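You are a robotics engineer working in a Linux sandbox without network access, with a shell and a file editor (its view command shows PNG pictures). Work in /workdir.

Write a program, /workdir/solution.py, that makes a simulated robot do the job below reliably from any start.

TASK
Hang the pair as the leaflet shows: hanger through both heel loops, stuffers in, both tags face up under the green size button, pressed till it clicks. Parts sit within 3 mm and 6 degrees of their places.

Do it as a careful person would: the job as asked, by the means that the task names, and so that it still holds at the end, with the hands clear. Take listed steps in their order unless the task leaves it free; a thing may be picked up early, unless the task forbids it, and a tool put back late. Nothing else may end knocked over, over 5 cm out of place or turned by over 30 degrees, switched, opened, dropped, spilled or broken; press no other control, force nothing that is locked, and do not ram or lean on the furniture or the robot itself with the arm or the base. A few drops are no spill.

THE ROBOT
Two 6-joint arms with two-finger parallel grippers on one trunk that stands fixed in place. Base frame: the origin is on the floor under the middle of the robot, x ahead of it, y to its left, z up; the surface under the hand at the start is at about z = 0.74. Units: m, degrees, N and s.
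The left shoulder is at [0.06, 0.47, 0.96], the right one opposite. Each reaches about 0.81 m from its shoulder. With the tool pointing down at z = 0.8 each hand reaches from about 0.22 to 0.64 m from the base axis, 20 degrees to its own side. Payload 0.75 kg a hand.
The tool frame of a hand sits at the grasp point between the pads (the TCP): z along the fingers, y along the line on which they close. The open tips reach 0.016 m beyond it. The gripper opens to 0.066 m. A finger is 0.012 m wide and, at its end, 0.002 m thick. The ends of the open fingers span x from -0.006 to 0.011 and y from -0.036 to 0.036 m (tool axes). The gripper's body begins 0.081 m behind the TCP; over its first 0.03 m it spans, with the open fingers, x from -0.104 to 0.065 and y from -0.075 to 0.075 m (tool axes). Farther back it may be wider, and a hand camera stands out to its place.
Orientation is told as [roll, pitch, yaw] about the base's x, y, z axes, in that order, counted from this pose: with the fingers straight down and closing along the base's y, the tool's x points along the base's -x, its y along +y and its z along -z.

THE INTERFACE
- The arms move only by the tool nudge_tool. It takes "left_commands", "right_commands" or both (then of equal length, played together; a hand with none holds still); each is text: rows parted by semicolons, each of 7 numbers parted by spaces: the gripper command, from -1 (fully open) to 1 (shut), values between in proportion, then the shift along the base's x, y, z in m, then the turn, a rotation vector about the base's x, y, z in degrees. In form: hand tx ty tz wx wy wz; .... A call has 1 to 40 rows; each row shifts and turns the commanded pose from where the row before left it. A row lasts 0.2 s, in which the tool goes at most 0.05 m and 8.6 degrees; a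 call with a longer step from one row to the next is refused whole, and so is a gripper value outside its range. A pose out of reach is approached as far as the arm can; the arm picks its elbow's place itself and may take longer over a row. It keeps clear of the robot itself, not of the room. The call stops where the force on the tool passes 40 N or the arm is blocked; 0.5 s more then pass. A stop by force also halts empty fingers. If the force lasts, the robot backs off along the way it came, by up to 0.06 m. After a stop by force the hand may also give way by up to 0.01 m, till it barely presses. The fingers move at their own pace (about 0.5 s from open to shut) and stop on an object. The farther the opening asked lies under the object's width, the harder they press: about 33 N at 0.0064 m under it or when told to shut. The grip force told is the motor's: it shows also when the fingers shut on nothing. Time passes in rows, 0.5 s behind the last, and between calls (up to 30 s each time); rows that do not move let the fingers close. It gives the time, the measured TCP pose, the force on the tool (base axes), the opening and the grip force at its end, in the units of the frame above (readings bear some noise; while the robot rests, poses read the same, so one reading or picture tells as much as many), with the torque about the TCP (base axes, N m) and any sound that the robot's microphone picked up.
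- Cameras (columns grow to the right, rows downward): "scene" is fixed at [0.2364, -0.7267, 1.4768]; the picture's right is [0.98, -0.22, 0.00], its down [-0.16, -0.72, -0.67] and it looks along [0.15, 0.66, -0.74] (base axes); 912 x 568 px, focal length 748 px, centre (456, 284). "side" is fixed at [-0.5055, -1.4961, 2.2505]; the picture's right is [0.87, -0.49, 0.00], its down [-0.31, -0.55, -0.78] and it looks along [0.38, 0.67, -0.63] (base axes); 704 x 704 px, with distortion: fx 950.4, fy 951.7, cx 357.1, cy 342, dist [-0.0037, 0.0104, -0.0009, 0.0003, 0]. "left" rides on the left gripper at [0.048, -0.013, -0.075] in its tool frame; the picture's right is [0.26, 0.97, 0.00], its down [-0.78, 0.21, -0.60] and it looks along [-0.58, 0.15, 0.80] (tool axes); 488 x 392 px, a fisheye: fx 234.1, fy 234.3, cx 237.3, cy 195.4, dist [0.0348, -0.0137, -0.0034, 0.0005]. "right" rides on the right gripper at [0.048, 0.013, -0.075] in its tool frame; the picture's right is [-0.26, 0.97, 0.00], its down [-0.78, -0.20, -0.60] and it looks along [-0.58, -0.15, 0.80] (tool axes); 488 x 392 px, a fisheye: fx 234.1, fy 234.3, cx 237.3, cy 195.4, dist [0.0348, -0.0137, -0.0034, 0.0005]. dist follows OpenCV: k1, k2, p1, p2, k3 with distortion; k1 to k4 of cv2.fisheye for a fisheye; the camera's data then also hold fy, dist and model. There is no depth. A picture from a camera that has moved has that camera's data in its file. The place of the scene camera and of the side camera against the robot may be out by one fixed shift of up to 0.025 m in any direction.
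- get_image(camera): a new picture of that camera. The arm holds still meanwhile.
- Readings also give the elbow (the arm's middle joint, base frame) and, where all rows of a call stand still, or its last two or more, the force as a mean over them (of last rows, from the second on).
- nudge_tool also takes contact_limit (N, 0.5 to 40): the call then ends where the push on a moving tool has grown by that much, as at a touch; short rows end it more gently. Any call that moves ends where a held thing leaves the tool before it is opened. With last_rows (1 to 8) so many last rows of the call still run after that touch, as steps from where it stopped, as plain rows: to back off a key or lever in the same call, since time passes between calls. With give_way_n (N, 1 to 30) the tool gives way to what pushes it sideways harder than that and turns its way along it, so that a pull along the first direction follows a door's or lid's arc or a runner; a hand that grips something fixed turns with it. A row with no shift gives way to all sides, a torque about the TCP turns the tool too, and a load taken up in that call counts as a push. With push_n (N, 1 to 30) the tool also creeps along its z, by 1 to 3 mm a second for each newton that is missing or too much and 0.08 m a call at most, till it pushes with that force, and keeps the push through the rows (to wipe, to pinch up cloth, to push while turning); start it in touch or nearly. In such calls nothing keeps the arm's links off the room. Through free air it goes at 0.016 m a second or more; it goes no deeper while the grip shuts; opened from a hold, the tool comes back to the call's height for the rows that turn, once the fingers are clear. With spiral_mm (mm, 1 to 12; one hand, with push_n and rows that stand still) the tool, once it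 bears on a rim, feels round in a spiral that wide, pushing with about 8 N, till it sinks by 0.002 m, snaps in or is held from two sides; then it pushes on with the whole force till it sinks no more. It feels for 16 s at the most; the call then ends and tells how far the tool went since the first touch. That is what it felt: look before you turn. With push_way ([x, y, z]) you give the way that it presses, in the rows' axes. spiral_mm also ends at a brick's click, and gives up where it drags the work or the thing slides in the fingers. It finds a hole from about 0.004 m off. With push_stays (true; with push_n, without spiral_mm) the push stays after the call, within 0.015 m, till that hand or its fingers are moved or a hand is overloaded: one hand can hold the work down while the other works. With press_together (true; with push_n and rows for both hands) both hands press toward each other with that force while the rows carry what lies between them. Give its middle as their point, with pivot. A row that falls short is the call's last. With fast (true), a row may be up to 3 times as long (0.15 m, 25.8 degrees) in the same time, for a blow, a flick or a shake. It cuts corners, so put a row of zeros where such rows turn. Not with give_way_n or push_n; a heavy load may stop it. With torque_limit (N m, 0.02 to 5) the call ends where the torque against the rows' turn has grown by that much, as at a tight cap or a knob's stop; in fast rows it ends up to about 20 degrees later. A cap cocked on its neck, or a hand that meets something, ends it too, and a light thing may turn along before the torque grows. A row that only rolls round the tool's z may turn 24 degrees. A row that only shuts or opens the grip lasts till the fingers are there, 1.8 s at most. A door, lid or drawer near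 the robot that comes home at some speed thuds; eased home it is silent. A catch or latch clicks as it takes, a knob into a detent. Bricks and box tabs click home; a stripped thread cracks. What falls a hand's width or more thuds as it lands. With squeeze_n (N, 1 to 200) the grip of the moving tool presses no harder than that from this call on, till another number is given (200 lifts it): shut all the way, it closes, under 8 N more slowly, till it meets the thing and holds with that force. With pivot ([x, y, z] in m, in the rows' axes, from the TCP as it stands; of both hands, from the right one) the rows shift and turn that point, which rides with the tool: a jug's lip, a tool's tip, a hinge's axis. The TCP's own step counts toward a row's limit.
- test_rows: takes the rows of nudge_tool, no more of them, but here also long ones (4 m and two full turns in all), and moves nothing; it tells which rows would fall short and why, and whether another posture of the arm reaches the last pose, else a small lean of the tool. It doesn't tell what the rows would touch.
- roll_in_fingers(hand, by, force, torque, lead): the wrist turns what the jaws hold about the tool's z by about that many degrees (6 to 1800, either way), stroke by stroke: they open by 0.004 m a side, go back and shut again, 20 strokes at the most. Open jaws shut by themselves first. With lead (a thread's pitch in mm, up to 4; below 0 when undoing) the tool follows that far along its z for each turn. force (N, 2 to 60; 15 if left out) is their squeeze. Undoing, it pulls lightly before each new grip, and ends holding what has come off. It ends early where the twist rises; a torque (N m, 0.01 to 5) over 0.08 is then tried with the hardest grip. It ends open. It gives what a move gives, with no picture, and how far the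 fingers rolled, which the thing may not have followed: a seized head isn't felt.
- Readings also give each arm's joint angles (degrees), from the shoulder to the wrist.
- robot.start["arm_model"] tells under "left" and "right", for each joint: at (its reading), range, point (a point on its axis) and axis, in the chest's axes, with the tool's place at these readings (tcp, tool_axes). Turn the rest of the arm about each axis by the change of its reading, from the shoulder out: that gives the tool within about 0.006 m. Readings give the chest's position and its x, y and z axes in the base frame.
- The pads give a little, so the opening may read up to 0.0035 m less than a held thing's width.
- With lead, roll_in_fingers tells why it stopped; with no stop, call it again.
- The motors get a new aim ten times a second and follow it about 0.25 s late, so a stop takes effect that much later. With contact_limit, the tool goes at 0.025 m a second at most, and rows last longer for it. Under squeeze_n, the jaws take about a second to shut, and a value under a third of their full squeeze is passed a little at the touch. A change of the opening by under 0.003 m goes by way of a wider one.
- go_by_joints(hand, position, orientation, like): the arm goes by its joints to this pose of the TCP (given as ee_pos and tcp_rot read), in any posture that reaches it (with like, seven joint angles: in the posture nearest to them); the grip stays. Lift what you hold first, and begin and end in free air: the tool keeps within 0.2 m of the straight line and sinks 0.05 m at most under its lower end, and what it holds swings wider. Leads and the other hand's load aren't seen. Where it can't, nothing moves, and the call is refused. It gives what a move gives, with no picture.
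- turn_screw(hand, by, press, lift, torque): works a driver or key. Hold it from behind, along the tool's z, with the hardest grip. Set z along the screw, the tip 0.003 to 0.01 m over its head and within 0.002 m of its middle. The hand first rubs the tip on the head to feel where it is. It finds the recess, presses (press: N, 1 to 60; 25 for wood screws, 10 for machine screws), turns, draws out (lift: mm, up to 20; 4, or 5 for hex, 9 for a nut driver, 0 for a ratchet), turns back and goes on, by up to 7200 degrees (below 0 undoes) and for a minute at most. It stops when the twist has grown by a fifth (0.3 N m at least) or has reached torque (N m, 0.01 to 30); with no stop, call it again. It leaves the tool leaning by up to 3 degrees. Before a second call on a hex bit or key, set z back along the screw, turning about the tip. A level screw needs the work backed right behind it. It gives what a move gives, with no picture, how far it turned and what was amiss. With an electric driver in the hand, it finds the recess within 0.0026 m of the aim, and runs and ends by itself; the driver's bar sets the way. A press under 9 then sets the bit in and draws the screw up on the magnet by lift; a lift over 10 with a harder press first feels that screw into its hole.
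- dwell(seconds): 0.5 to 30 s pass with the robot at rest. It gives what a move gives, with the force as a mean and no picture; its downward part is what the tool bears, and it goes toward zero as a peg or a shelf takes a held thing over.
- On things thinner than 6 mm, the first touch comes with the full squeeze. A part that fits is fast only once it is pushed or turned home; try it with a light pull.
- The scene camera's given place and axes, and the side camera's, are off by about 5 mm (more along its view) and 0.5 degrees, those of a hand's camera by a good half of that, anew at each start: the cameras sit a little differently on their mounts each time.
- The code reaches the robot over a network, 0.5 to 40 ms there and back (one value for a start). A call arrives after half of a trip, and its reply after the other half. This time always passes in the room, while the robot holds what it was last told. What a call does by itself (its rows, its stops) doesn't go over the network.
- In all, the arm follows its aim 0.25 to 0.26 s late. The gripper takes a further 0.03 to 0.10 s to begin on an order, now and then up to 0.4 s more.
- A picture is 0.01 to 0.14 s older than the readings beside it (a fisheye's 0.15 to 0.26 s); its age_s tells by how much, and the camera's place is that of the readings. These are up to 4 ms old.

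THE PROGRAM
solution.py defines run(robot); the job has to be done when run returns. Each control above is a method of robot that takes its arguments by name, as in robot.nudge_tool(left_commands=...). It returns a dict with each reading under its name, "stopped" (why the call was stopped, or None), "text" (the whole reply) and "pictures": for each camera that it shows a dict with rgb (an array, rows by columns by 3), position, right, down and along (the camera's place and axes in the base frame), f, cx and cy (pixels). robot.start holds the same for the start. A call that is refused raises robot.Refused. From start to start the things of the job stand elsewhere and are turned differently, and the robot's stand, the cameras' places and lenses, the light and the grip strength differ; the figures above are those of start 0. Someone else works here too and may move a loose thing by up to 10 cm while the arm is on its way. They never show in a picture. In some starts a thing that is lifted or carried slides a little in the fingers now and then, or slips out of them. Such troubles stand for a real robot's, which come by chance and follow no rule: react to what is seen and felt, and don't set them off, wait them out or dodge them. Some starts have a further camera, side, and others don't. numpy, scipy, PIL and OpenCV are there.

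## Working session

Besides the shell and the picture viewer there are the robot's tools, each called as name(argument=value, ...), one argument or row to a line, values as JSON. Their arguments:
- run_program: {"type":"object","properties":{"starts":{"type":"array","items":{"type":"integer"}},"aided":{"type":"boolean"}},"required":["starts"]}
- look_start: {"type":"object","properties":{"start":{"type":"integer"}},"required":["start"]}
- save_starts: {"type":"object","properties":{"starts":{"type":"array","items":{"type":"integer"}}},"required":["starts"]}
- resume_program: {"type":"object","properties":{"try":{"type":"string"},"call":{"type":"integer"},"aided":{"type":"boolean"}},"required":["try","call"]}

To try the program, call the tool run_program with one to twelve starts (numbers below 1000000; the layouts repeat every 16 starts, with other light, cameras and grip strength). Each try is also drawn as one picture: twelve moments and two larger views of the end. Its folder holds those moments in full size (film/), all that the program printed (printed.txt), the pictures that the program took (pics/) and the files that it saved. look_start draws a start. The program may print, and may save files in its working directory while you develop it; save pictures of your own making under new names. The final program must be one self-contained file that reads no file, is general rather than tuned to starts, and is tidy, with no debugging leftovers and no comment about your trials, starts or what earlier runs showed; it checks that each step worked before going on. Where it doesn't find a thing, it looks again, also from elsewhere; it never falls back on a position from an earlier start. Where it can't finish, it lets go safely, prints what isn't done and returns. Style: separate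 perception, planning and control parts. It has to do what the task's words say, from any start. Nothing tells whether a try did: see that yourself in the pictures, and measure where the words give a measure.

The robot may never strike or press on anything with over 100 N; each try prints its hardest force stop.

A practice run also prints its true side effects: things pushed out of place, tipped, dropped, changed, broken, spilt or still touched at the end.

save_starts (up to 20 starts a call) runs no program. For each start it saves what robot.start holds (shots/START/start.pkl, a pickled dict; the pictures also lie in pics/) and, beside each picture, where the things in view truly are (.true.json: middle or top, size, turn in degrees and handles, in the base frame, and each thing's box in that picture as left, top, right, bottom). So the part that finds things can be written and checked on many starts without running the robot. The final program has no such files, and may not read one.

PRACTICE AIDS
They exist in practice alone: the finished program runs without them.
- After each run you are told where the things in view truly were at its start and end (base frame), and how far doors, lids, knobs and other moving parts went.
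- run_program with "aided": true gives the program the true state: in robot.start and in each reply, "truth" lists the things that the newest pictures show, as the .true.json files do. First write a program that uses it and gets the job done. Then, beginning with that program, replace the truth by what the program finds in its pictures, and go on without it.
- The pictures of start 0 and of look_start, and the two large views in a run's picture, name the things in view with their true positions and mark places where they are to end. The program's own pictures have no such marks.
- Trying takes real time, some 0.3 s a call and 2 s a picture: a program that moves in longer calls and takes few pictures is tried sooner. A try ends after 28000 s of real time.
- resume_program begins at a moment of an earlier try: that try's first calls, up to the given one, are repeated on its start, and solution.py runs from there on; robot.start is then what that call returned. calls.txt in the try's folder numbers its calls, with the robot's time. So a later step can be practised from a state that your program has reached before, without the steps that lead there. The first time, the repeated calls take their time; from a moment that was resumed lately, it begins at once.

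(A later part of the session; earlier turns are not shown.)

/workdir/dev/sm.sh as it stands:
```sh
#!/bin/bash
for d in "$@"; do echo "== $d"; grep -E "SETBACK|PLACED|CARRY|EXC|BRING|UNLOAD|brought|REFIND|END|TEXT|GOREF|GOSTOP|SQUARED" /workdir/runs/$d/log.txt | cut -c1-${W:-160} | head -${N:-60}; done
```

run_program(
  starts=[16,17,18,19,20,21,22,23],
  aided=true,
)

```text
start 16: the program ran to its end; ended at 506 s after 295 calls; force stops 0; side effects: none; picture: runs/024_start16/film.png
truly, at the start (base frame, m): studded hanger middle [0.297, 0.316, 0.771], turned -97.0 degrees; kraft tag middle [0.294, 0.216, 0.763], turned -97.0 degrees; barcode tag middle [0.285, 0.152, 0.763], turned -97.0 degrees; light blue trainer middle [0.358, -0.362, 0.782], turned 13.0 degrees; pulp stuffer middle [0.355, -0.174, 0.772], turned 108.0 degrees; light blue trainer middle [0.47, 0.087, 0.782], turned 1.0 degrees; pulp stuffer middle [0.251, -0.248, 0.772], turned -116.0 degrees; green size button middle [0.201, 0.334, 0.748], turned -103.0 degrees; shoe strap middle [0.356, -0.353, 0.802], turned to -0.0 degrees (shut 0.0, open 110.0); shoe strap middle [0.47, 0.096, 0.802], turned to -0.0 degrees (shut 0.0, open 110.0); tag rest middle [0.298, 0.251, 0.751], turned -97.0 degrees; yellow size button middle [0.42, 0.22, 0.748], turned -90.0 degrees; red size button middle [0.46, 0.28, 0.748], turned -90.0 degrees
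truly, at the end (base frame, m): studded hanger middle [0.306, -0.049, 0.819], turned -90.0 degrees; kraft tag middle [0.304, -0.03, 0.815], turned 180.0 degrees; barcode tag middle [0.304, -0.07, 0.816], turned 0.0 degrees; light blue trainer middle [0.433, -0.007, 0.782], turned -89.0 degrees; pulp stuffer middle [0.397, -0.006, 0.795], turned 90.0 degrees; light blue trainer middle [0.432, -0.093, 0.782], turned -89.0 degrees; pulp stuffer middle [0.397, -0.091, 0.795], turned -91.0 degrees; green size button middle [0.304, -0.05, 0.825], turned 15.0 degrees; tag rest middle [0.298, 0.251, 0.751], turned -97.0 degrees; shoe strap middle [0.442, -0.094, 0.802], turned to -0.0 degrees (shut 0.0, open 110.0); yellow size button middle [0.42, 0.22, 0.748], turned -90.0 degrees
truly, parts that move: shoe strap turns from 0 (shut) to 110 (open) degrees: -0 at the start, -0 to -0 on the way, -0 at the end; shoe strap turns from 0 (shut) to 110 (open) degrees: -0 at the start, -0 to -0 on the way, -0 at the end; shoe strap turns from 0 (shut) to 110 (open) degrees: -0 at the start, -0 to -0 on the way, -0 at the end; shoe strap turns from 0 (shut) to 110 (open) degrees: -0 at the start, -0 to -0 on the way, -0 at the end; shoe strap turns from 0 (shut) to 110 (open) degrees: -0 at the start, -0 to -0 on the way, -0 at the end; shoe strap turns from 0 (shut) to 110 (open) degrees: -0 at the start, -0 to -0 on the way, -0 at the end; shoe strap turns from 0 (shut) to 110 (open) degrees: -0 at the start, -0 to -0 on the way, -0 at the end; shoe strap turns from 0 (shut) to 110 (open) degrees: -0 at the start, -0 to -0 on the way, -0 at the end
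The pair is hung.

start 17: the program ran to its end; ended at 403 s after 242 calls; force stops 0; side effects: none; picture: runs/024_start17/film.png
truly, at the start (base frame, m): studded hanger middle [0.352, 0.294, 0.771], turned -81.0 degrees; kraft tag middle [0.377, 0.196, 0.763], turned -81.0 degrees; barcode tag middle [0.387, 0.132, 0.763], turned -81.0 degrees; light blue trainer middle [0.434, -0.474, 0.782], turned -94.0 degrees; pulp stuffer middle [0.261, -0.169, 0.772], turned 27.0 degrees; light blue trainer middle [0.401, -0.258, 0.782], turned -164.0 degrees; pulp stuffer middle [0.601, -0.306, 0.772], turned 46.0 degrees; green size button middle [0.262, 0.268, 0.748], turned 163.0 degrees; shoe strap middle [0.403, -0.267, 0.802], turned to -0.0 degrees (shut 0.0, open 110.0); tag rest middle [0.372, 0.231, 0.751], turned -81.0 degrees; yellow size button middle [0.47, 0.22, 0.748], turned -90.0 degrees; red size button middle [0.51, 0.28, 0.748], turned -90.0 degrees; shoe strap middle [0.444, -0.474, 0.802], turned to -0.0 degrees (shut 0.0, open 110.0); leaflet middle [0.721, 0.06, 0.873], turned -74.0 degrees
truly, at the end (base frame, m): studded hanger middle [0.356, -0.051, 0.819], turned -89.0 degrees; kraft tag middle [0.354, -0.031, 0.815], turned -179.0 degrees; barcode tag middle [0.354, -0.071, 0.816], turned 1.0 degrees; light blue trainer middle [0.482, -0.007, 0.782], turned -89.0 degrees; pulp stuffer middle [0.448, -0.091, 0.795], turned 90.0 degrees; light blue trainer middle [0.482, -0.093, 0.782], turned -89.0 degrees; pulp stuffer middle [0.448, -0.006, 0.795], turned 90.0 degrees; green size button middle [0.354, -0.051, 0.825], turned -121.0 degrees; tag rest middle [0.372, 0.231, 0.751], turned -81.0 degrees
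truly, parts that move: shoe strap turns from 0 (shut) to 110 (open) degrees: -0 at the start, -0 to -0 on the way, -0 at the end; shoe strap turns from 0 (shut) to 110 (open) degrees: -0 at the start, -0 to -0 on the way, -0 at the end; shoe strap turns from 0 (shut) to 110 (open) degrees: -0 at the start, -0 to -0 on the way, -0 at the end; shoe strap turns from 0 (shut) to 110 (open) degrees: -0 at the start, -0 to -0 on the way, -0 at the end; shoe strap turns from 0 (shut) to 110 (open) degrees: -0 at the start, -0 to -0 on the way, -0 at the end; shoe strap turns from 0 (shut) to 110 (open) degrees: -0 at the start, -0 to -0 on the way, -0 at the end; shoe strap turns from 0 (shut) to 110 (open) degrees: -0 at the start, -0 to -0 on the way, -0 at the end; shoe strap turns from 0 (shut) to 110 (open) degrees: -0 at the start, -0 to -0 on the way, -0 at the end
The pair is hung.

start 18: the program ran to its end; ended at 532 s after 328 calls; force stops 0; side effects: none; picture: runs/024_start18/film.png
truly, at the start (base frame, m): studded hanger middle [0.434, 0.305, 0.771], turned -97.0 degrees; kraft tag middle [0.43, 0.204, 0.763], turned -97.0 degrees; barcode tag middle [0.422, 0.14, 0.763], turned -97.0 degrees; light blue trainer middle [0.657, -0.428, 0.782], turned 103.0 degrees; pulp stuffer middle [0.429, 0.046, 0.772], turned 36.0 degrees; light blue trainer middle [0.566, -0.257, 0.782], turned -44.0 degrees; pulp stuffer middle [0.424, -0.307, 0.772], turned 38.0 degrees; green size button middle [0.499, 0.032, 0.748], turned 81.0 degrees; tag rest middle [0.435, 0.239, 0.751], turned -97.0 degrees; shoe strap middle [0.573, -0.25, 0.802], turned to -0.0 degrees (shut 0.0, open 110.0)
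truly, at the end (base frame, m): studded hanger middle [0.506, -0.1, 0.819], turned -90.0 degrees; kraft tag middle [0.505, -0.08, 0.815], turned 179.0 degrees; barcode tag middle [0.505, -0.12, 0.816], turned 0.0 degrees; light blue trainer middle [0.634, -0.057, 0.782], turned -90.0 degrees; pulp stuffer middle [0.599, -0.144, 0.795], turned -90.0 degrees; light blue trainer middle [0.632, -0.143, 0.782], turned -90.0 degrees; pulp stuffer middle [0.599, -0.057, 0.795], turned 92.0 degrees; green size button middle [0.504, -0.1, 0.825], turned 52.0 degrees; tag rest middle [0.435, 0.239, 0.751], turned -97.0 degrees
truly, parts that move: shoe strap turns from 0 (shut) to 110 (open) degrees: -0 at the start, -0 to -0 on the way, -0 at the end; shoe strap turns from 0 (shut) to 110 (open) degrees: -0 at the start, -0 to -0 on the way, -0 at the end; shoe strap turns from 0 (shut) to 110 (open) degrees: -0 at the start, -0 to -0 on the way, -0 at the end; shoe strap turns from 0 (shut) to 110 (open) degrees: -0 at the start, -0 to -0 on the way, -0 at the end; shoe strap turns from 0 (shut) to 110 (open) degrees: -0 at the start, -0 to -0 on the way, -0 at the end; shoe strap turns from 0 (shut) to 110 (open) degrees: -0 at the start, -0 to -0 on the way, -0 at the end; shoe strap turns from 0 (shut) to 110 (open) degrees: -0 at the start, -0 to -0 on the way, -0 at the end; shoe strap turns from 0 (shut) to 110 (open) degrees: -0 at the start, -0 to -0 on the way, -0 at the end
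The pair is hung.

start 19: the program ran to its end; ended at 529 s after 320 calls; force stops 0; side effects: none; picture: runs/024_start19/film.png
truly, at the start (base frame, m): studded hanger middle [0.274, 0.126, 0.771], turned -76.0 degrees; kraft tag middle [0.307, 0.031, 0.763], turned -76.0 degrees; barcode tag middle [0.323, -0.032, 0.763], turned -76.0 degrees; light blue trainer middle [0.317, -0.45, 0.782], turned 141.0 degrees; pulp stuffer middle [0.258, -0.247, 0.772], turned -166.0 degrees; light blue trainer middle [0.444, -0.236, 0.782], turned -170.0 degrees; pulp stuffer middle [0.627, -0.23, 0.772], turned -171.0 degrees; green size button middle [0.513, 0.097, 0.748], turned -137.0 degrees; tag rest middle [0.299, 0.065, 0.751], turned -76.0 degrees; yellow size button middle [0.47, 0.12, 0.748], turned -90.0 degrees; shoe strap middle [0.446, -0.245, 0.802], turned to -0.0 degrees (shut 0.0, open 110.0); red size button middle [0.51, 0.18, 0.748], turned -90.0 degrees; shoe strap middle [0.311, -0.457, 0.802], turned to -0.0 degrees (shut 0.0, open 110.0)
truly, at the end (base frame, m): studded hanger middle [0.356, -0.149, 0.819], turned -91.0 degrees; kraft tag middle [0.355, -0.129, 0.815], turned 179.0 degrees; barcode tag middle [0.355, -0.169, 0.816], turned 0.0 degrees; light blue trainer middle [0.483, -0.107, 0.782], turned -90.0 degrees; pulp stuffer middle [0.448, -0.106, 0.795], turned -91.0 degrees; light blue trainer middle [0.481, -0.193, 0.782], turned -90.0 degrees; pulp stuffer middle [0.447, -0.191, 0.795], turned -91.0 degrees; green size button middle [0.354, -0.149, 0.825], turned 165.0 degrees; tag rest middle [0.299, 0.065, 0.751], turned -76.0 degrees
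truly, parts that move: shoe strap turns from 0 (shut) to 110 (open) degrees: -0 at the start, -0 to -0 on the way, -0 at the end; shoe strap turns from 0 (shut) to 110 (open) degrees: -0 at the start, -0 to -0 on the way, -0 at the end; shoe strap turns from 0 (shut) to 110 (open) degrees: -0 at the start, -0 to -0 on the way, -0 at the end; shoe strap turns from 0 (shut) to 110 (open) degrees: -0 at the start, -0 to -0 on the way, -0 at the end; shoe strap turns from 0 (shut) to 110 (open) degrees: -0 at the start, -0 to -0 on the way, -0 at the end; shoe strap turns from 0 (shut) to 110 (open) degrees: -0 at the start, -0 to -0 on the way, -0 at the end; shoe strap turns from 0 (shut) to 110 (open) degrees: -0 at the start, -0 to -0 on the way, -0 at the end; shoe strap turns from 0 (shut) to 110 (open) degrees: -0 at the start, -0 to -0 on the way, -0 at the end
The pair is hung.

start 20: the program ran to its end; ended at 1588 s after 770 calls; force stops 0; side effects: none; picture: runs/024_start20/film.png
truly, at the start (base frame, m): studded hanger middle [0.282, 0.225, 0.771], turned -76.0 degrees; kraft tag middle [0.314, 0.13, 0.763], turned -76.0 degrees; barcode tag middle [0.33, 0.067, 0.763], turned -76.0 degrees; light blue trainer middle [0.34, -0.564, 0.782], turned 165.0 degrees; pulp stuffer middle [0.262, -0.032, 0.772], turned -166.0 degrees; light blue trainer middle [0.498, -0.072, 0.782], turned -119.0 degrees; pulp stuffer middle [0.42, -0.301, 0.772], turned 109.0 degrees; green size button middle [0.253, -0.252, 0.748], turned 40.0 degrees; tag rest middle [0.306, 0.164, 0.751], turned -76.0 degrees; yellow size button middle [0.47, 0.12, 0.748], turned -90.0 degrees; shoe strap middle [0.506, -0.077, 0.802], turned to -0.0 degrees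 (shut 0.0, open 110.0); red size button middle [0.51, 0.18, 0.748], turned -90.0 degrees; shoe strap middle [0.338, -0.573, 0.802], turned to -0.0 degrees (shut 0.0, open 110.0)
truly, at the end (base frame, m): studded hanger middle [0.356, -0.15, 0.819], turned -90.0 degrees; kraft tag middle [0.314, 0.13, 0.763], turned -76.0 degrees; barcode tag middle [0.33, 0.067, 0.763], turned -76.0 degrees; light blue trainer middle [0.482, -0.108, 0.782], turned -89.0 degrees; pulp stuffer middle [0.448, -0.19, 0.795], turned -93.0 degrees; light blue trainer middle [0.482, -0.192, 0.782], turned -90.0 degrees; pulp stuffer middle [0.449, -0.107, 0.795], turned 90.0 degrees; green size button middle [0.253, -0.252, 0.748], turned 40.0 degrees; tag rest middle [0.306, 0.164, 0.751], turned -76.0 degrees
truly, parts that move: shoe strap turns from 0 (shut) to 110 (open) degrees: -0 at the start, -0 to -0 on the way, -0 at the end; shoe strap turns from 0 (shut) to 110 (open) degrees: -0 at the start, -0 to -0 on the way, -0 at the end; shoe strap turns from 0 (shut) to 110 (open) degrees: -0 at the start, -0 to -0 on the way, -0 at the end; shoe strap turns from 0 (shut) to 110 (open) degrees: -0 at the start, -0 to -0 on the way, -0 at the end; shoe strap turns from 0 (shut) to 110 (open) degrees: -0 at the start, -0 to -0 on the way, -0 at the end; shoe strap turns from 0 (shut) to 110 (open) degrees: -0 at the start, -0 to -0 on the way, -0 at the end; shoe strap turns from 0 (shut) to 110 (open) degrees: -0 at the start, -0 to -0 on the way, -0 at the end; shoe strap turns from 0 (shut) to 110 (open) degrees: -0 at the start, -0 to -0 on the way, -0 at the end
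Not done: kraft tag, barcode tag, green button

start 21: the program ran to its end; ended at 711 s after 403 calls; force stops 1, the hardest at 40 N; side effects: none; picture: runs/024_start21/film.png
truly, at the start (base frame, m): studded hanger middle [0.407, 0.347, 0.771], turned -97.0 degrees; kraft tag middle [0.403, 0.247, 0.763], turned -97.0 degrees; barcode tag middle [0.395, 0.183, 0.763], turned -97.0 degrees; light blue trainer middle [0.515, -0.291, 0.782], turned 85.0 degrees; pulp stuffer middle [0.439, -0.129, 0.772], turned 74.0 degrees; light blue trainer middle [0.656, 0.035, 0.782], turned -61.0 degrees; pulp stuffer middle [0.445, -0.192, 0.772], turned -86.0 degrees; green size button middle [0.506, -0.124, 0.748], turned -66.0 degrees; shoe strap middle [0.506, -0.291, 0.802], turned to -0.0 degrees (shut 0.0, open 110.0); tag rest middle [0.408, 0.282, 0.751], turned -97.0 degrees; shoe strap middle [0.665, 0.04, 0.802], turned to -0.0 degrees (shut 0.0, open 110.0); yellow size button middle [0.57, 0.27, 0.748], turned -90.0 degrees
truly, at the end (base frame, m): studded hanger middle [0.456, 0.001, 0.819], turned -91.0 degrees; kraft tag middle [0.454, 0.021, 0.815], turned 180.0 degrees; barcode tag middle [0.454, -0.019, 0.816], turned 0.0 degrees; light blue trainer middle [0.583, 0.042, 0.782], turned -90.0 degrees; pulp stuffer middle [0.549, 0.044, 0.795], turned 91.0 degrees; light blue trainer middle [0.583, -0.043, 0.782], turned -90.0 degrees; pulp stuffer middle [0.549, -0.044, 0.795], turned -91.0 degrees; green size button middle [0.454, 0.001, 0.825], turned -65.0 degrees; tag rest middle [0.408, 0.282, 0.751], turned -97.0 degrees
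truly, parts that move: shoe strap turns from 0 (shut) to 110 (open) degrees: -0 at the start, -0 to -0 on the way, -0 at the end; shoe strap turns from 0 (shut) to 110 (open) degrees: -0 at the start, -0 to -0 on the way, -0 at the end; shoe strap turns from 0 (shut) to 110 (open) degrees: -0 at the start, -0 to -0 on the way, -0 at the end; shoe strap turns from 0 (shut) to 110 (open) degrees: -0 at the start, -0 to -0 on the way, -0 at the end; shoe strap turns from 0 (shut) to 110 (open) degrees: -0 at the start, -0 to -0 on the way, -0 at the end; shoe strap turns from 0 (shut) to 110 (open) degrees: -0 at the start, -0 to -0 on the way, -0 at the end; shoe strap turns from 0 (shut) to 110 (open) degrees: -0 at the start, -0 to -0 on the way, -0 at the end; shoe strap turns from 0 (shut) to 110 (open) degrees: -0 at the start, -0 to -0 on the way, -0 at the end
The pair is hung.

start 22: the program ran to its end; ended at 447 s after 291 calls; force stops 0; side effects: none; picture: runs/024_start22/film.png
truly, at the start (base frame, m): studded hanger middle [0.3, 0.268, 0.771], turned -101.0 degrees; kraft tag middle [0.289, 0.168, 0.763], turned -101.0 degrees; barcode tag middle [0.276, 0.104, 0.763], turned -101.0 degrees; light blue trainer middle [0.296, -0.459, 0.782], turned -135.0 degrees; pulp stuffer middle [0.318, 0.003, 0.772], turned -83.0 degrees; light blue trainer middle [0.347, -0.254, 0.782], turned -74.0 degrees; pulp stuffer middle [0.485, -0.256, 0.772], turned 37.0 degrees; green size button middle [0.387, 0.233, 0.748], turned 85.0 degrees; shoe strap middle [0.356, -0.252, 0.802], turned to -0.0 degrees (shut 0.0, open 110.0); tag rest middle [0.296, 0.202, 0.751], turned -101.0 degrees; yellow size button middle [0.42, 0.17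, 0.748], turned -90.0 degrees; red size button middle [0.46, 0.23, 0.748], turned -90.0 degrees; leaflet middle [0.67, -0.139, 0.873], turned -103.0 degrees; shoe strap middle [0.303, -0.465, 0.802], turned to -0.0 degrees (shut 0.0, open 110.0)
truly, at the end (base frame, m): studded hanger middle [0.306, -0.101, 0.819], turned -89.0 degrees; kraft tag middle [0.304, -0.08, 0.815], turned 179.0 degrees; barcode tag middle [0.305, -0.121, 0.816], turned 1.0 degrees; light blue trainer middle [0.433, -0.057, 0.782], turned -89.0 degrees; pulp stuffer middle [0.397, -0.056, 0.795], turned -90.0 degrees; light blue trainer middle [0.431, -0.143, 0.782], turned -90.0 degrees; pulp stuffer middle [0.395, -0.141, 0.795], turned 89.0 degrees; green size button middle [0.304, -0.101, 0.825], turned 106.0 degrees; tag rest middle [0.296, 0.202, 0.751], turned -101.0 degrees; shoe strap middle [0.44, -0.143, 0.802], turned to -0.0 degrees (shut 0.0, open 110.0); yellow size button middle [0.42, 0.17, 0.748], turned -90.0 degrees; red size button middle [0.46, 0.23, 0.748], turned -90.0 degrees
truly, parts that move: shoe strap turns from 0 (shut) to 110 (open) degrees: -0 at the start, -0 to -0 on the way, -0 at the end; shoe strap turns from 0 (shut) to 110 (open) degrees: -0 at the start, -0 to -0 on the way, -0 at the end; shoe strap turns from 0 (shut) to 110 (open) degrees: -0 at the start, -0 to -0 on the way, -0 at the end; shoe strap turns from 0 (shut) to 110 (open) degrees: -0 at the start, -0 to -0 on the way, -0 at the end; shoe strap turns from 0 (shut) to 110 (open) degrees: -0 at the start, -0 to -0 on the way, -0 at the end; shoe strap turns from 0 (shut) to 110 (open) degrees: -0 at the start, -0 to -0 on the way, -0 at the end; shoe strap turns from 0 (shut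) to 110 (open) degrees: -0 at the start, -0 to -0 on the way, -0 at the end; shoe strap turns from 0 (shut) to 110 (open) degrees: -0 at the start, -0 to -0 on the way, -0 at the end
The pair is hung.

start 23: the program ran to its end; ended at 472 s after 231 calls; force stops 0; side effects: none; picture: runs/024_start23/film.png
truly, at the start (base frame, m): studded hanger middle [0.309, 0.47, 0.771], turned -101.0 degrees; kraft tag middle [0.299, 0.37, 0.763], turned -101.0 degrees; barcode tag middle [0.287, 0.306, 0.763], turned -101.0 degrees; light blue trainer middle [0.504, -0.214, 0.782], turned -97.0 degrees; pulp stuffer middle [0.31, -0.057, 0.772], turned 23.0 degrees; light blue trainer middle [0.517, -0.04, 0.782], turned -153.0 degrees; pulp stuffer middle [0.381, -0.311, 0.772], turned -45.0 degrees; green size button middle [0.306, 0.149, 0.748], turned 10.0 degrees; shoe strap middle [0.521, -0.049, 0.802], turned to -0.0 degrees (shut 0.0, open 110.0); shoe strap middle [0.513, -0.215, 0.802], turned to -0.0 degrees (shut 0.0, open 110.0); yellow size button middle [0.47, 0.32, 0.748], turned -90.0 degrees; red size button middle [0.51, 0.38, 0.748], turned -90.0 degrees; tag rest middle [0.306, 0.404, 0.751], turned -101.0 degrees; leaflet middle [0.756, 0.018, 0.873], turned -81.0 degrees
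truly, at the end (base frame, m): studded hanger middle [0.356, 0.05, 0.819], turned -89.0 degrees; kraft tag middle [0.299, 0.37, 0.763], turned -101.0 degrees; barcode tag middle [0.287, 0.306, 0.763], turned -101.0 degrees; light blue trainer middle [0.484, 0.094, 0.782], turned -90.0 degrees; pulp stuffer middle [0.31, -0.057, 0.772], turned 23.0 degrees; light blue trainer middle [0.482, 0.007, 0.782], turned -91.0 degrees; pulp stuffer middle [0.448, 0.093, 0.795], turned -89.0 degrees; green size button middle [0.306, 0.149, 0.748], turned 10.0 degrees; tag rest middle [0.306, 0.404, 0.751], turned -101.0 degrees
truly, parts that move: shoe strap turns from 0 (shut) to 110 (open) degrees: -0 at the start, -0 to -0 on the way, -0 at the end; shoe strap turns from 0 (shut) to 110 (open) degrees: -0 at the start, -0 to -0 on the way, -0 at the end; shoe strap turns from 0 (shut) to 110 (open) degrees: -0 at the start, -0 to -0 on the way, -0 at the end; shoe strap turns from 0 (shut) to 110 (open) degrees: -0 at the start, -0 to -0 on the way, -0 at the end; shoe strap turns from 0 (shut) to 110 (open) degrees: -0 at the start, -0 to -0 on the way, -0 at the end; shoe strap turns from 0 (shut) to 110 (open) degrees: -0 at the start, -0 to -0 on the way, -0 at the end; shoe strap turns from 0 (shut) to 110 (open) degrees: -0 at the start, -0 to -0 on the way, -0 at the end; shoe strap turns from 0 (shut) to 110 (open) degrees: -0 at the start, -0 to -0 on the way, -0 at the end
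Not done: stuffer, kraft tag, barcode tag, green button
```

```bash
cd /workdir; N=70 W=170 dev/sm.sh 024_start20 | grep -v "brought"; dev/sm.sh 024_start23 | tail -22; dev/sm.sh 024_start21 | grep -E "SETB|TEXT|UNL|FAIL|REFIND"
```

```text
== 024_start20
  19.0 CARRY hanger left aside tip [-28.   0.   7.] lean 5b roll 0 cost 5.3 from [301. 236. 762.] 14 to [360.  -5. 740.] -23 call 9
  52.2 PLACED hanger 0.7 mm 0.1 0.1 deg [ 0.17 -0.23 -0.57]
  52.2 CARRY hanger right final tip [-28.   0.   7.] lean 0b roll 0 cost 1.5 from [360.  -5. 739.] -22 to [ 378. -145.  810.] 1 call 31
  97.2 PLACED hanger 0.5 mm 0.0 0.1 deg [-0.26 -0.39 -0.22]
  97.2 CARRY right shoe right aside tip [64.  0. 48.] lean 16b roll -5 cost 3.6 from [423. -27. 740.] -29 to [ 335. -250.  740.] -113 call 59
 119.3 SETBACK left shoe : the right shoe has moved
 124.5 CARRY right shoe right aside tip [64.  0. 48.] lean 16b roll -5 cost 2.9 from [ 479. -101.  740.] -35 to [ 335. -250.  740.] -113 call 65
 152.7 SETBACK left shoe : the kraft tag has moved
 157.3 CARRY right shoe right aside tip [64.  0. 48.] lean 16b roll -5 cost 2.8 from [480. -99. 739.] -35 to [ 335. -250.  740.] -113 call 78
 215.5 PLACED right shoe 0.6 mm 0.3 0.8 deg [ 1.06 -0.1  -0.96]
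 215.5 CARRY left shoe right final tip [64.  0. 48.] lean 15b roll 0 cost 0.9 from [ 362. -481.  740.] -105 to [ 399. -103.  740.] 1 call 103
 278.9 PLACED left shoe 0.8 mm 0.3 0.3 deg [-0.3  -0.95 -0.49]
 278.9 CARRY right shoe right final tip [64.  0. 48.] lean 0b roll 0 cost 0.5 from [ 334. -252.  740.] -112 to [ 399. -189.  740.] 1 call 136
 329.6 PLACED right shoe 0.7 mm 0.0 0.2 deg [0.47 0.68 0.04]
 329.6 CARRY stuffer right final tip [ 0.  0. 52.] lean 15c roll 0 cost 0.8 from [ 420. -297.  740.] 17 to [ 446. -104.  763.] 1 call 167
 382.5 PLACED stuffer 1.4 mm 0.6 2.2 deg [ 0.64 -0.41  0.1 ]
 382.5 CARRY stuffer right final tip [ 0.  0. 52.] lean 5b roll 0 cost 0.6 from [260. -28. 740.] 108 to [ 447. -188.  764.] -180 call 206
 423.0 PLACED stuffer 1.7 mm 0.0 2.6 deg [-1.01  0.09  0.16]
 519.8 SETBACK kraft tag : the kraft tag is nowhere to be seen
 619.1 SETBACK kraft tag : the kraft tag is nowhere to be seen
 719.1 SETBACK kraft tag : the kraft tag is nowhere to be seen
 819.6 SETBACK kraft tag : the kraft tag is nowhere to be seen
 920.9 SETBACK kraft tag : the kraft tag is nowhere to be seen
1020.7 SETBACK kraft tag : the kraft tag is nowhere to be seen
1122.0 SETBACK kraft tag : the kraft tag is nowhere to be seen
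1222.9 SETBACK kraft tag : the kraft tag is nowhere to be seen
1323.6 SETBACK kraft tag : the kraft tag is nowhere to be seen
1424.1 SETBACK kraft tag : the kraft tag is nowhere to be seen
1523.5 SETBACK kraft tag : the kraft tag is nowhere to be seen
1575.5 SETBACK kraft tag : no hand can bring the kraft tag
1587.2 END cpu 223 pics 265 calls 770
 216.1 CARRY right shoe left final tip [38.  0. 51.] lean 25b roll 0 cost 9.2 from [490.  27. 740.] -63 to [410.   4. 740.] -1 call 102
 310.3   brought right shoe 1.7 mm 0.0 0.1 deg [ 0.45 -0.25  1.69] el 71
 314.1 PLACED right shoe 0.9 mm 0.1 0.3 deg [ 0.92  0.31 -0.36]
 327.0 CARRY stuffer right aside tip [ 0.  0. 52.] lean 5c roll 0 cost 2.5 from [ 388. -318.  740.] 31 to [260. -40. 740.] -45 call 145
 357.9   brought stuffer 3.7 mm 0.3 0.2 deg [ 0.54 -0.35  3.62] el 87
 361.2 PLACED stuffer 0.8 mm 0.9 0.8 deg [ 1.   -0.63  0.16]
 361.2 CARRY stuffer left final tip [ 0.  0. 52.] lean 15b roll 0 cost 1.1 from [260. -41. 740.] -44 to [459.  89. 764.] -0 call 168
 403.8   brought stuffer 3.0 mm 0.0 0.3 deg [0.33 0.12 2.94] el 74
 407.0 PLACED stuffer 0.4 mm 0.0 0.4 deg [0.22 0.38 0.15]
 407.0 SETBACK stuffer : no hand can bring the stuffer
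 412.0 SETBACK stuffer : no hand can bring the stuffer
 416.6 SETBACK stuffer : no hand can bring the stuffer
 422.1 SETBACK stuffer : no hand can bring the stuffer
 427.2 SETBACK stuffer : no hand can bring the stuffer
 432.5 SETBACK stuffer : no hand can bring the stuffer
 436.8 SETBACK stuffer : no hand can bring the stuffer
 442.0 SETBACK stuffer : no hand can bring the stuffer
 446.9 SETBACK stuffer : no hand can bring the stuffer
 451.6 SETBACK stuffer : no hand can bring the stuffer
 456.2 SETBACK stuffer : no hand can bring the stuffer
 461.3 SETBACK stuffer : no hand can bring the stuffer
 472.1 END cpu 182 pics 89 calls 231
  97.8    TEXT stopped in row 3 (right hand): the force on the tool passed its limit at 40 N (the readings are from after the stop); the commanded pose is now t
  98.5 SETBACK left shoe : the right arm was stopped: stopped in row 3 (right hand): the force on the tool passed its limit at 40 N (the readings are from after
 690.5    TEXT None ['heard: snap']
```

```bash
cd /workdir && grep -E "discover|pic" runs/024_start20/log.txt | awk '$1<160 || ($1>420 && $1<522)' | cut -c1-190 | head -70; grep "discover" runs/024_start20/log.txt | tail -6
```

```text
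   0.0   discover jig ['scene', 'side', 'left', 'right'] True [ 376. -147.  740.] 1 tilt 0
   0.0   discover rest ['scene', 'side', 'left', 'right'] True [300. 168. 740.] 14 tilt 0
   0.0   discover left shoe ['scene', 'side', 'left', 'right'] True [ 357. -480.  740.] -105 tilt 0
   0.0   discover right shoe ['scene', 'side', 'left', 'right'] True [421. -27. 740.] -29 tilt 0
   0.0   discover stuffer ['scene', 'side', 'left', 'right'] True [ 416. -296.  740.] 18 tilt 0
   0.0   discover stuffer ['scene', 'side', 'left', 'right'] True [256. -27. 740.] 106 tilt 0
   0.0   discover green button ['scene', 'side', 'left', 'right'] True [ 248. -248.  740.] 0 tilt 0
   0.0   discover yellow button ['scene', 'side', 'left', 'right'] True [464. 124. 740.] -0 tilt 0
   0.0   discover red button ['scene', 'side', 'left', 'right'] True [504. 184. 740.] 0 tilt 0
  19.0   pic 1 call 7 scene 0.2s res:0.14/49/1! rig:0.55/260/1 jig:0.69/254/2 stu:0.46/49/0 stu:0.49/47/0 gre:0.42/27/0 red:-0.21/7/0!
  19.0   pic 2 call 8 side 0.4s lef:0.51/260/1 res:0.45/132/0 rig:0.56/260/0 jig:0.72/260/1 han:0.37/128/0 stu:0.52/74/0 stu:0.44/63/1 bar:0.61/108/0 kra:0.49/110/0 gre:0.44/39/1 yel:0.36/22
  19.0   pic 3 call 9 scene 0.2s res:0.20/51/2! rig:0.56/260/1 jig:0.71/250/2 stu:0.46/49/0 stu:0.50/47/0 gre:0.40/27/0 red:-0.21/7/0!
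  32.5   pic 4 call 12 left 0.2s res:0.51/260/1 kra:0.59/244/1 bar:0.68/171/1 stu:0.32/51/1 *han:0.48/260/0
  35.0   pic 5 call 14 left 0.2s res:0.50/260/1 kra:0.52/260/0 bar:0.59/123/1 stu:0.12/33/1! *han:0.51/260/0
  37.0   pic 6 call 16 left 0.2s res:0.47/260/2 kra:0.50/260/2 bar:0.57/69/1 stu:0.01/22/1! *han:0.51/260/1
  38.8   pic 7 call 18 left 0.3s *han:0.43/260/3 res:0.53/246/2 kra:0.41/260/6 bar:0.55/69/4 stu:0.02/22/1!
  40.9   pic 8 call 20 left 0.1s *han:0.55/260/1 res:0.56/240/1 kra:0.49/260/0 bar:0.66/136/1 stu:0.17/39/0!
  45.6   pic 9 call 23 left 0.2s *han:0.56/260/1 res:0.62/131/1 jig:0.67/118/1 bar:0.50/28/1 stu:0.08/17/0! kra:0.54/35/0
  47.6   pic 10 call 25 left 0.2s *han:0.47/260/0 res:0.61/112/1 jig:0.65/81/0 bar:-0.23/6/0! kra:0.57/20/1
  49.1   pic 11 call 27 left 0.2s *han:0.49/260/0 res:0.61/105/1 jig:0.70/78/1 bar:-0.19/9/0! kra:0.53/22/1
  52.2   pic 12 call 30 left 0.2s res:0.57/60/0 jig:0.65/145/3 bar:0.54/20/0 *han:0.54/260/3
  52.2   pic 13 call 31 scene 0.2s res:0.22/125/1! jig:0.72/213/4 han:0.43/28/0 stu:0.46/49/1 kra:0.60/125/0 bar:0.60/81/0 stu:0.46/47/0 gre:0.42/27/0
  70.2   pic 14 call 36 right 0.5s res:0.60/92/0 jig:0.53/88/1 stu:-0.18/10/0! bar:0.59/97/1 *han:0.33/260/1
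  73.1   pic 15 call 38 right 0.4s res:0.64/76/7 jig:0.58/63/0 bar:0.47/39/4 *han:0.35/260/1
  75.4   pic 16 call 40 right 0.6s res:0.53/32/3 jig:0.55/57/2 bar:0.46/16/4 *han:0.31/260/6
  77.4   pic 17 call 42 right 0.5s res:0.58/69/1 jig:0.55/56/0 bar:-0.17/11/0! *han:0.31/260/2
  79.5   pic 18 call 44 right 0.2s *han:0.59/21/0 res:0.61/43/0 jig:0.58/57/0 bar:0.47/14/0
  81.5   pic 19 call 46 right 0.2s *han:0.61/260/1 res:0.61/67/0 jig:0.56/66/0 bar:0.50/57/0
  87.1   pic 20 call 49 right 0.3s *han:0.78/260/1 jig:0.50/218/1 rig:0.56/223/1 res:0.71/136/0 stu:0.57/17/0 bar:0.61/131/1 kra:0.56/115/0
  92.0   pic 21 call 53 right 0.3s *han:0.77/260/0 jig:0.49/212/1 rig:0.55/159/1 res:0.68/124/0 stu:-0.27/4/0! bar:0.58/133/1 kra:0.55/115/0
  94.1   pic 22 call 55 right 0.2s *han:0.74/260/0 jig:0.43/237/1 rig:0.56/91/1 res:0.65/108/0 bar:0.58/135/1 kra:0.55/115/0
  97.2   pic 23 call 58 right 0.3s jig:0.51/260/0 rig:0.57/218/1 res:0.68/129/1 stu:0.57/17/0 bar:0.60/131/1 kra:0.56/115/0 *han:0.74/260/0
  97.2   pic 24 call 59 scene 0.3s res:0.41/48/1 rig:0.55/260/1 jig:0.74/219/0 lef:0.54/242/1 han:0.73/135/0 stu:0.44/49/0 stu:-0.30/3/0! gre:0.53/27/0 red:-0.20/8/0!
 119.3   pic 25 call 61 right 0.7s han:0.57/43/1 res:0.48/161/3 jig:0.45/22/1 stu:0.16/67/0! bar:0.64/143/0 kra:0.59/127/0 *rig:0.01/260/3!!
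 119.3   pic 26 call 62 scene 0.4s res:0.28/48/1 rig:-0.03/193/1!! jig:0.74/232/1 lef:0.61/66/0 han:0.73/180/0 stu:0.44/49/0 stu:0.60/47/0 gre:0.54/27/0 red:-0.20/8/0!
 119.3   pic 27 call 63 side 0.5s lef:0.51/260/1 res:0.43/83/0 rig:0.00/260/18!! jig:0.70/260/0 han:0.74/178/1 stu:0.52/74/0 stu:0.42/63/0 bar:0.62/108/0 kra:0.48/110/0 gre:0.59/39/0 yel:0.5
 119.3   discover right shoe ['scene', 'side', 'right'] True [ 479. -101.  740.] -34 tilt 0
 124.5   pic 28 call 65 scene 0.2s res:0.21/48/0! rig:0.46/145/0 jig:0.73/234/1 lef:0.61/80/0 han:0.73/183/0 stu:0.45/49/0 stu:0.61/47/0 gre:0.54/27/0 red:-0.20/8/0!
 146.8   pic 29 call 67 right 0.2s han:0.60/66/0 jig:0.52/71/0 res:0.39/117/1 stu:0.54/38/0 stu:0.06/60/0!! bar:0.57/108/1 kra:0.55/97/0 *rig:0.61/260/2
 146.8   pic 30 call 68 scene 0.2s res:0.20/48/0! rig:0.58/194/0 jig:0.73/232/1 lef:0.56/163/0 han:0.72/184/0 stu:0.45/49/0 stu:0.63/47/0 gre:0.55/27/0 red:-0.20/8/0!
 150.1   pic 31 call 70 right 0.2s han:0.45/58/0 jig:0.58/69/0 res:0.31/88/1 stu:-0.30/3/0! stu:-0.01/65/0!! bar:0.49/112/1 kra:0.16/99/0! *rig:0.55/253/5
 150.1   pic 32 call 71 scene 0.2s res:0.20/48/0! rig:0.59/73/0 jig:0.72/233/1 lef:0.58/128/0 han:0.71/186/0 stu:0.45/49/0 stu:0.64/47/0 gre:0.55/27/0 red:-0.19/9/0!
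 152.7   pic 33 call 73 right 0.6s han:0.25/58/0! jig:0.38/68/0 res:0.15/65/1! stu:-0.09/33/0!! bar:0.01/98/2!! kra:-0.13/18/0!! *rig:0.41/224/3
 152.7   pic 34 call 74 scene 0.2s res:0.19/47/0! rig:0.57/15/0 jig:0.72/234/1 lef:0.60/100/0 han:0.72/185/0 stu:0.46/49/0 stu:0.65/47/0 gre:0.55/27/0 red:-0.19/9/0!
 152.7   pic 35 call 75 side 0.3s lef:0.51/260/1 res:0.54/55/0 rig:0.51/254/0 jig:0.70/260/0 han:0.74/176/0 stu:0.62/74/0 stu:0.30/38/0 bar:0.60/98/0 kra:-0.16/13/0! gre:0.59/39/0
 152.7   discover kraft tag ['scene', 'side', 'right'] False [330. 140. 762.] 14 tilt 0
 157.3   pic 36 call 78 scene 0.3s res:0.19/47/0! rig:0.63/94/0 jig:0.72/234/0 lef:0.57/145/0 han:0.72/185/0 stu:0.45/49/0 stu:0.64/46/0 gre:0.55/27/0 red:-0.19/9/0!
 423.0   pic 101 call 234 right 0.2s rig:0.43/257/1 lef:0.44/239/1 han:0.68/214/0 jig:0.44/244/1 stu:0.63/36/0 *stu:0.60/107/10
 423.0   pic 102 call 235 scene 0.2s res:0.19/47/0! lef:0.47/260/1 rig:0.35/206/0 jig:0.71/236/1 han:0.67/176/0 stu:-0.16/13/0! stu:-0.16/13/0! gre:0.55/27/0 red:-0.19/9/0!
 429.6   pic 103 call 238 scene 0.2s res:0.19/47/0! lef:0.46/260/1 rig:0.38/224/0 jig:0.70/236/1 han:0.66/176/0 stu:-0.16/13/0! stu:-0.16/13/0! gre:0.44/27/0 red:-0.19/9/0!
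 429.6   pic 104 call 239 side 0.3s res:0.41/144/0 rig:0.49/260/1 lef:0.48/214/1 jig:0.69/260/0 han:0.71/163/0 stu:0.10/27/1! stu:0.57/24/0 bar:0.62/108/0 gre:0.44/39/0 yel:0.51/22/0 red:0.4
 429.6   discover kraft tag ['scene', 'side'] False [331. 139. 762.] 14 tilt 0
 434.4   pic 105 call 241 left 0.1s res:0.66/260/1 lef:0.47/64/0 rig:-0.30/3/0! bar:0.71/23/1
 434.4   discover kraft tag ['left'] False [331. 139. 762.] 14 tilt 0
 442.4   pic 106 call 245 right 0.2s res:0.32/79/1 jig:0.60/260/1 han:0.64/246/1 lef:0.45/260/0 rig:0.38/260/2 stu:0.47/19/0 stu:0.24/17/1! bar:0.65/146/1
 442.4   discover kraft tag ['right'] False [331. 139. 762.] 14 tilt 0
 450.7   pic 107 call 249 left 0.1s res:0.59/135/0
 450.7   discover kraft tag ['left'] False [331. 139. 762.] 14 tilt 0
 459.9   pic 108 call 253 right 0.2s lef:0.46/260/1 rig:0.41/260/3 han:0.35/143/2 jig:0.45/123/1 res:0.67/99/0 stu:0.52/56/1 stu:0.36/38/1 bar:0.65/126/0
 459.9   discover kraft tag ['right'] False [331. 139. 762.] 14 tilt 0
 472.0   pic 109 call 258 left 0.0s lef:0.43/49/0
 472.0   discover kraft tag ['left'] False [331. 139. 762.] 14 tilt 0
 477.4   pic 110 call 261 left 0.0s res:-0.17/11/0!
 477.4   discover kraft tag ['left'] False [331. 139. 762.] 14 tilt 0
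 486.6   pic 111 call 265 right 0.1s jig:0.67/33/1 rig:0.51/260/1 han:0.42/32/0 lef:0.37/74/1 stu:0.20/19/0! stu:-0.23/6/0!
 486.6   discover kraft tag ['right'] False [331. 139. 762.] 14 tilt 0
 497.2   pic 112 call 269 left 0.0s 
 497.2   discover kraft tag ['left'] False [331. 139. 762.] 14 tilt 0
 510.7   pic 113 call 274 right 0.1s rig:0.42/260/1 lef:0.36/146/2 jig:0.43/20/0 han:0.02/21/0! stu:0.15/33/0! stu:-0.17/11/0!
 510.7   discover kraft tag ['right'] False [331. 139. 762.] 14 tilt 0
1533.2   discover kraft tag ['scene', 'side'] False [331. 138. 762.] 14 tilt 0
1537.9   discover kraft tag ['left'] False [331. 138. 762.] 14 tilt 0
1546.0   discover kraft tag ['right'] False [331. 138. 762.] 14 tilt 0
1554.4   discover kraft tag ['left'] False [331. 138. 762.] 14 tilt 0
1563.6   discover kraft tag ['right'] False [331. 138. 762.] 14 tilt 0
1575.5   discover kraft tag ['left'] True [682. 347. 740.] 93 tilt 0
```

```bash
cd /workdir && grep -E "discover" runs/024_start23/log.txt | cut -c1-190 | head -30;  dev/sm.sh 024_start23 | head -12; cd dev; python cmp.py 024_start23 74; cat ../src/45_detect.py
```

```text
   0.0   discover jig ['scene', 'side', 'left', 'right'] True [388.  58. 740.] -1 tilt 0
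   0.0   discover rest ['scene', 'side', 'left', 'right'] True [318. 410. 740.] -10 tilt 0
   0.0   discover left shoe ['scene', 'side', 'left', 'right'] True [ 434. -205.  740.] -8 tilt 0
   0.0   discover right shoe ['scene', 'side', 'left', 'right'] True [492.  33. 740.] -63 tilt 0
   0.0   discover stuffer ['scene', 'side', 'left', 'right'] True [ 392. -312.  740.] 20 tilt 0
   0.0   discover stuffer ['scene', 'side', 'left', 'right'] False [0. 0. 0.] 0 tilt 0
   0.0   discover green button ['scene', 'side', 'left', 'right'] True [317. 149. 740.] -0 tilt 0
   0.0   discover yellow button ['scene', 'side', 'left', 'right'] True [481. 321. 740.] -1 tilt 0
   0.0   discover red button ['scene', 'side', 'left', 'right'] True [520. 382. 740.] 0 tilt 0
  22.1   discover stuffer ['scene', 'side'] False [0. 0. 0.] 0 tilt 0
 321.0   discover stuffer ['scene', 'side'] False [0. 0. 0.] 0 tilt 0
 327.0   discover stuffer ['right'] True [320. -60. 740.] 108 tilt 0
== 024_start23
  22.1 CARRY hanger left final tip [-28.   0.   7.] lean 5b roll 0 cost 0.9 from [344. 466. 762.] -11 to [392.  49. 810.] -0 call 9
  72.3   brought hanger 5.4 mm 3.9 7.9 deg [ 0.27 -0.25  8.44] el 76
  77.6   brought hanger 0.6 mm 0.2 0.4 deg [ 0.53 -0.24  0.31] el 68
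  80.5 PLACED hanger 0.2 mm 0.4 0.2 deg [ 0.22  0.28 -0.02]
  80.5 CARRY left shoe right aside tip [64.  0. 48.] lean 0b roll 0 cost 5.8 from [ 438. -208.  740.] -7 to [ 260. -110.  740.] -67 call 42
 141.9   brought left shoe 1.3 mm 0.1 0.2 deg [ 1.   -0.91  0.47] el 114
 145.7 PLACED left shoe 1.4 mm 0.5 0.1 deg [ 0.45 -1.96  0.38]
 145.7 CARRY left shoe left final tip [64.  0. 48.] lean 30c roll 0 cost 5.0 from [ 258. -111.  740.] -67 to [411.  89. 740.] -1 call 65
 212.1   brought left shoe 2.0 mm 0.2 0.2 deg [ 0.8  -0.88  1.68] el 85
 216.1 PLACED left shoe 1.5 mm 0.1 0.1 deg [ 1.58 -0.45  0.04]
 216.1 CARRY right shoe left final tip [38.  0. 51.] lean 25b roll 0 cost 9.2 from [490.  27. 740.] -63 to [410.   4. 740.] -1 call 102
pic 74 left jig [392.7  46.3 740. ] -0.7
  rest         est [319.7 401.8 740. ] -11.1 true [306. 404.] 0.74 -11.0
  left shoe    est [494.6  88.6 740.5] 0.1 true [484.  94.] 0.74 0.0
  right shoe   est [493.3   3.1 740.4] -1.3 true [482.   7.] 0.74 -1.0
  hanger       est [367.5  46.4 809.8] 0.4 true [356.  50.] 0.809 1.0
  kraft tag    est [312.8 367.4 762.3] -11.3 true [299. 370.] 0.762 -11.0
  barcode tag  est [300.  303.6 762.2] -11.3 true [287. 306.] 0.762 -11.0
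  stuffer      est [458.7  88.5 766.8] 0.1 true [448.  93.] 0.765 1.0
  stuffer      est [319.5 -59.6 740.1] 109.8 true [310. -57.] 0.74 113.0
  green button est [317.4 145.7 740. ] -0.6 true [306. 149.] 0.74 100.0
  yellow button est [482.9 315.4 740. ] -1.5 true [470. 320.] 0.74 0.0
  red button   est [523.4 376.7 740. ] -0.4 true [510. 380.] 0.74 0.0
# ======================================================================================
# Perception: finding things by their colours
# ======================================================================================

class Grid:
    """Square cells over the part of the table that the arms reach."""

    LOW, HIGH = np.array([0.1, -0.8]), np.array([0.9, 0.8])

    def __init__(self, cell):
        self.cell = cell
        self.shape = tuple(np.round((self.HIGH - self.LOW) / cell).astype(int))

    def centres(self, z):
        return level(self.LOW + (np.argwhere(np.ones(self.shape)) + 0.5) * self.cell, z)

    def index(self, points):
        cells = np.clip(((points[..., :2] - self.LOW) / self.cell).astype(int), 0, np.array(self.shape) - 1)
        return cells[..., 0], cells[..., 1]


SEARCH_GRID = Grid(4 * MM)


def label_materials(view, camera):
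    """The likeliest material of each pixel, with the colours taken relative to the table's;
    'unknown' where a body of the view covers it."""
    picture = view.picture
    rows, columns = np.mgrid[1:picture.height:3, 1:picture.width:3]
    pixels = np.c_[columns.ravel(), rows.ravel()]
    rays = picture.rays(pixels)
    depth, material = cast(rays, view.bodies, view.ground)
    covered = (material != MATERIAL["table"]) | ~picture.shows(pixels, 0)
    hits = apply(camera, rays * depth[:, None])
    ahead = ~covered & (np.abs(hits[:, 0] - 0.5) < 0.3) & (np.abs(hits[:, 1]) < 0.6)
    table = PALETTE_FEATURES[MATERIAL["table"]]
    sample = np.vstack([picture.features[rows, columns].reshape(-1, 3)[ahead], table])
    greenest = sample[sample[:, 1] <= np.percentile(sample[:, 1], 35)]
    shade = np.float32([0.55, 1, 1])
    features = (picture.features - np.median(greenest, axis=0) + table).reshape(-1, 3) * shade
    palette = PALETTE_FEATURES[:MATERIAL["unknown"]] * shade
    closeness = features @ palette.T - 0.5 * np.sum(palette ** 2, axis=1)
    labels = np.uint8(np.argmax(closeness, axis=1).reshape(picture.height, picture.width))
    covered = cv2.resize(np.float32(covered.reshape(rows.shape)), labels.shape[::-1])
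    labels[covered > 0] = MATERIAL["unknown"]
    return labels


def seen_from_above(picture, camera, labels, z):
    """The labels of a picture laid on the level plane at that height."""
    points = apply(inverse(camera), SEARCH_GRID.centres(z))
    pixels = picture.project(points)
    shown = picture.shows(pixels) & (points[:, 2] > 0.03)
    laid = np.full(len(points), MATERIAL["unknown"], np.uint8)
    laid[shown] = labels[tuple(np.int32(pixels[shown, ::-1] + 0.5).T)]
    return laid.reshape(SEARCH_GRID.shape)


def colour_spots(picture, camera, labels, kind, most):
    """Places on the table where a patch of the kind's colours and size stands out."""
    size = np.ptp(kind.mesh.vertices, axis=0)
    z = TABLE_Z + 0.6 * size[2]
    laid = seen_from_above(picture, camera, labels, z)
    mask = np.float32(np.isin(laid, [MATERIAL[colour] for colour in kind.colours]))
    blur = 0.4 * math.sqrt(size[0] * size[1]) / SEARCH_GRID.cell
    response = cv2.GaussianBlur(mask, (0, 0), blur) - cv2.GaussianBlur(mask, (0, 0), 2.5 * blur)
    peaks = (response == cv2.dilate(response, np.ones((int(3 * blur) | 1,) * 2))) & (response > 0.08)
    spots = SEARCH_GRID.centres(TABLE_Z)[peaks.ravel()]
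    spots = spots[np.argsort(-response[peaks])]
    return spots[(spots[:, 0] > DECK_EDGE - 0.02) & (spots[:, 0] < 0.8)][:most]


def fit_at_spot(view, camera, mesh, roughness, stance, period, spot):
    """The best fit of a mesh that lies in a stance near a spot, turned any way."""
    turns = math.ceil(period * mesh.radius / max(min(0.025, 0.6 * mesh.radius), 0.2 * mesh.radius))
    sigma = sigmas((5 + 0.15 * mesh.radius / MM,) * 2 + (1,), (0.5, 0.5, 0.5 * period / turns / DEG))
    spread = spread_about(frame(mesh.centre, stance[:3, :3].T), sigma) + 1e-12 * np.eye(6)
    centred = flat(*-apply(stance, mesh.centre)[:2]) @ stance
    fits = [EdgeFit(view, mesh, inverse(camera) @ flat(*spot, yaw) @ centred, spread, roughness).search()
            for yaw in np.arange(turns) * period / turns]
    fits.sort(key=lambda fit: -fit.score)
    return max((fit.refine() for fit in fits[:4]), key=lambda fit: fit.merit)


class TableMap:
    """Which cells of the table have been seen bare, and which always behind something strange."""

    TALLEST = 0.3

    def __init__(self):
        self.bare = np.zeros(SEARCH_GRID.shape, bool)
        self.strange = np.zeros(SEARCH_GRID.shape, bool)
        self.plain = np.ones(SEARCH_GRID.shape, bool)

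    def add(self, picture, camera, labels):
        laid = seen_from_above(picture, camera, labels, TABLE_Z)
        bare = np.isin(laid, [MATERIAL[name] for name in ("table", "green", "lit green")])
        self.bare |= cv2.erode(np.uint8(bare), np.ones((3, 3))) > 0
        self.strange |= ~bare & (laid != MATERIAL["unknown"])
        self.plain = (cv2.dilate(np.uint8(self.support()), np.ones((11, 11))) > 0) & (self.heights() == TABLE_Z)

    def support(self):
        """The cells that belong to the table's top."""
        if not self.bare.any():
            return self.bare
        _, patches, stats, _ = cv2.connectedComponentsWithStats(np.uint8(self.bare))
        cells = np.argwhere(patches == 1 + np.argmax(stats[1:, cv2.CC_STAT_AREA]))
        return cv2.fillConvexPoly(np.zeros(self.bare.shape, np.uint8), cv2.convexHull(cells[:, ::-1]), 1) > 0

    def heights(self):
        """A cautious height for whatever else stands on the table or behind it."""
        beyond_edge = np.maximum.accumulate(self.support(), axis=0)
        blocked = cv2.morphologyEx(np.uint8(self.strange & ~self.bare & beyond_edge), cv2.MORPH_OPEN, np.ones((5, 5)))
        _, patches, stats, _ = cv2.connectedComponentsWithStats(blocked)
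        tall = np.minimum(self.TALLEST, 2 * SEARCH_GRID.cell * np.sqrt(stats[:, cv2.CC_STAT_AREA]))
        return TABLE_Z + np.where(patches > 0, tall[patches], 0)
```

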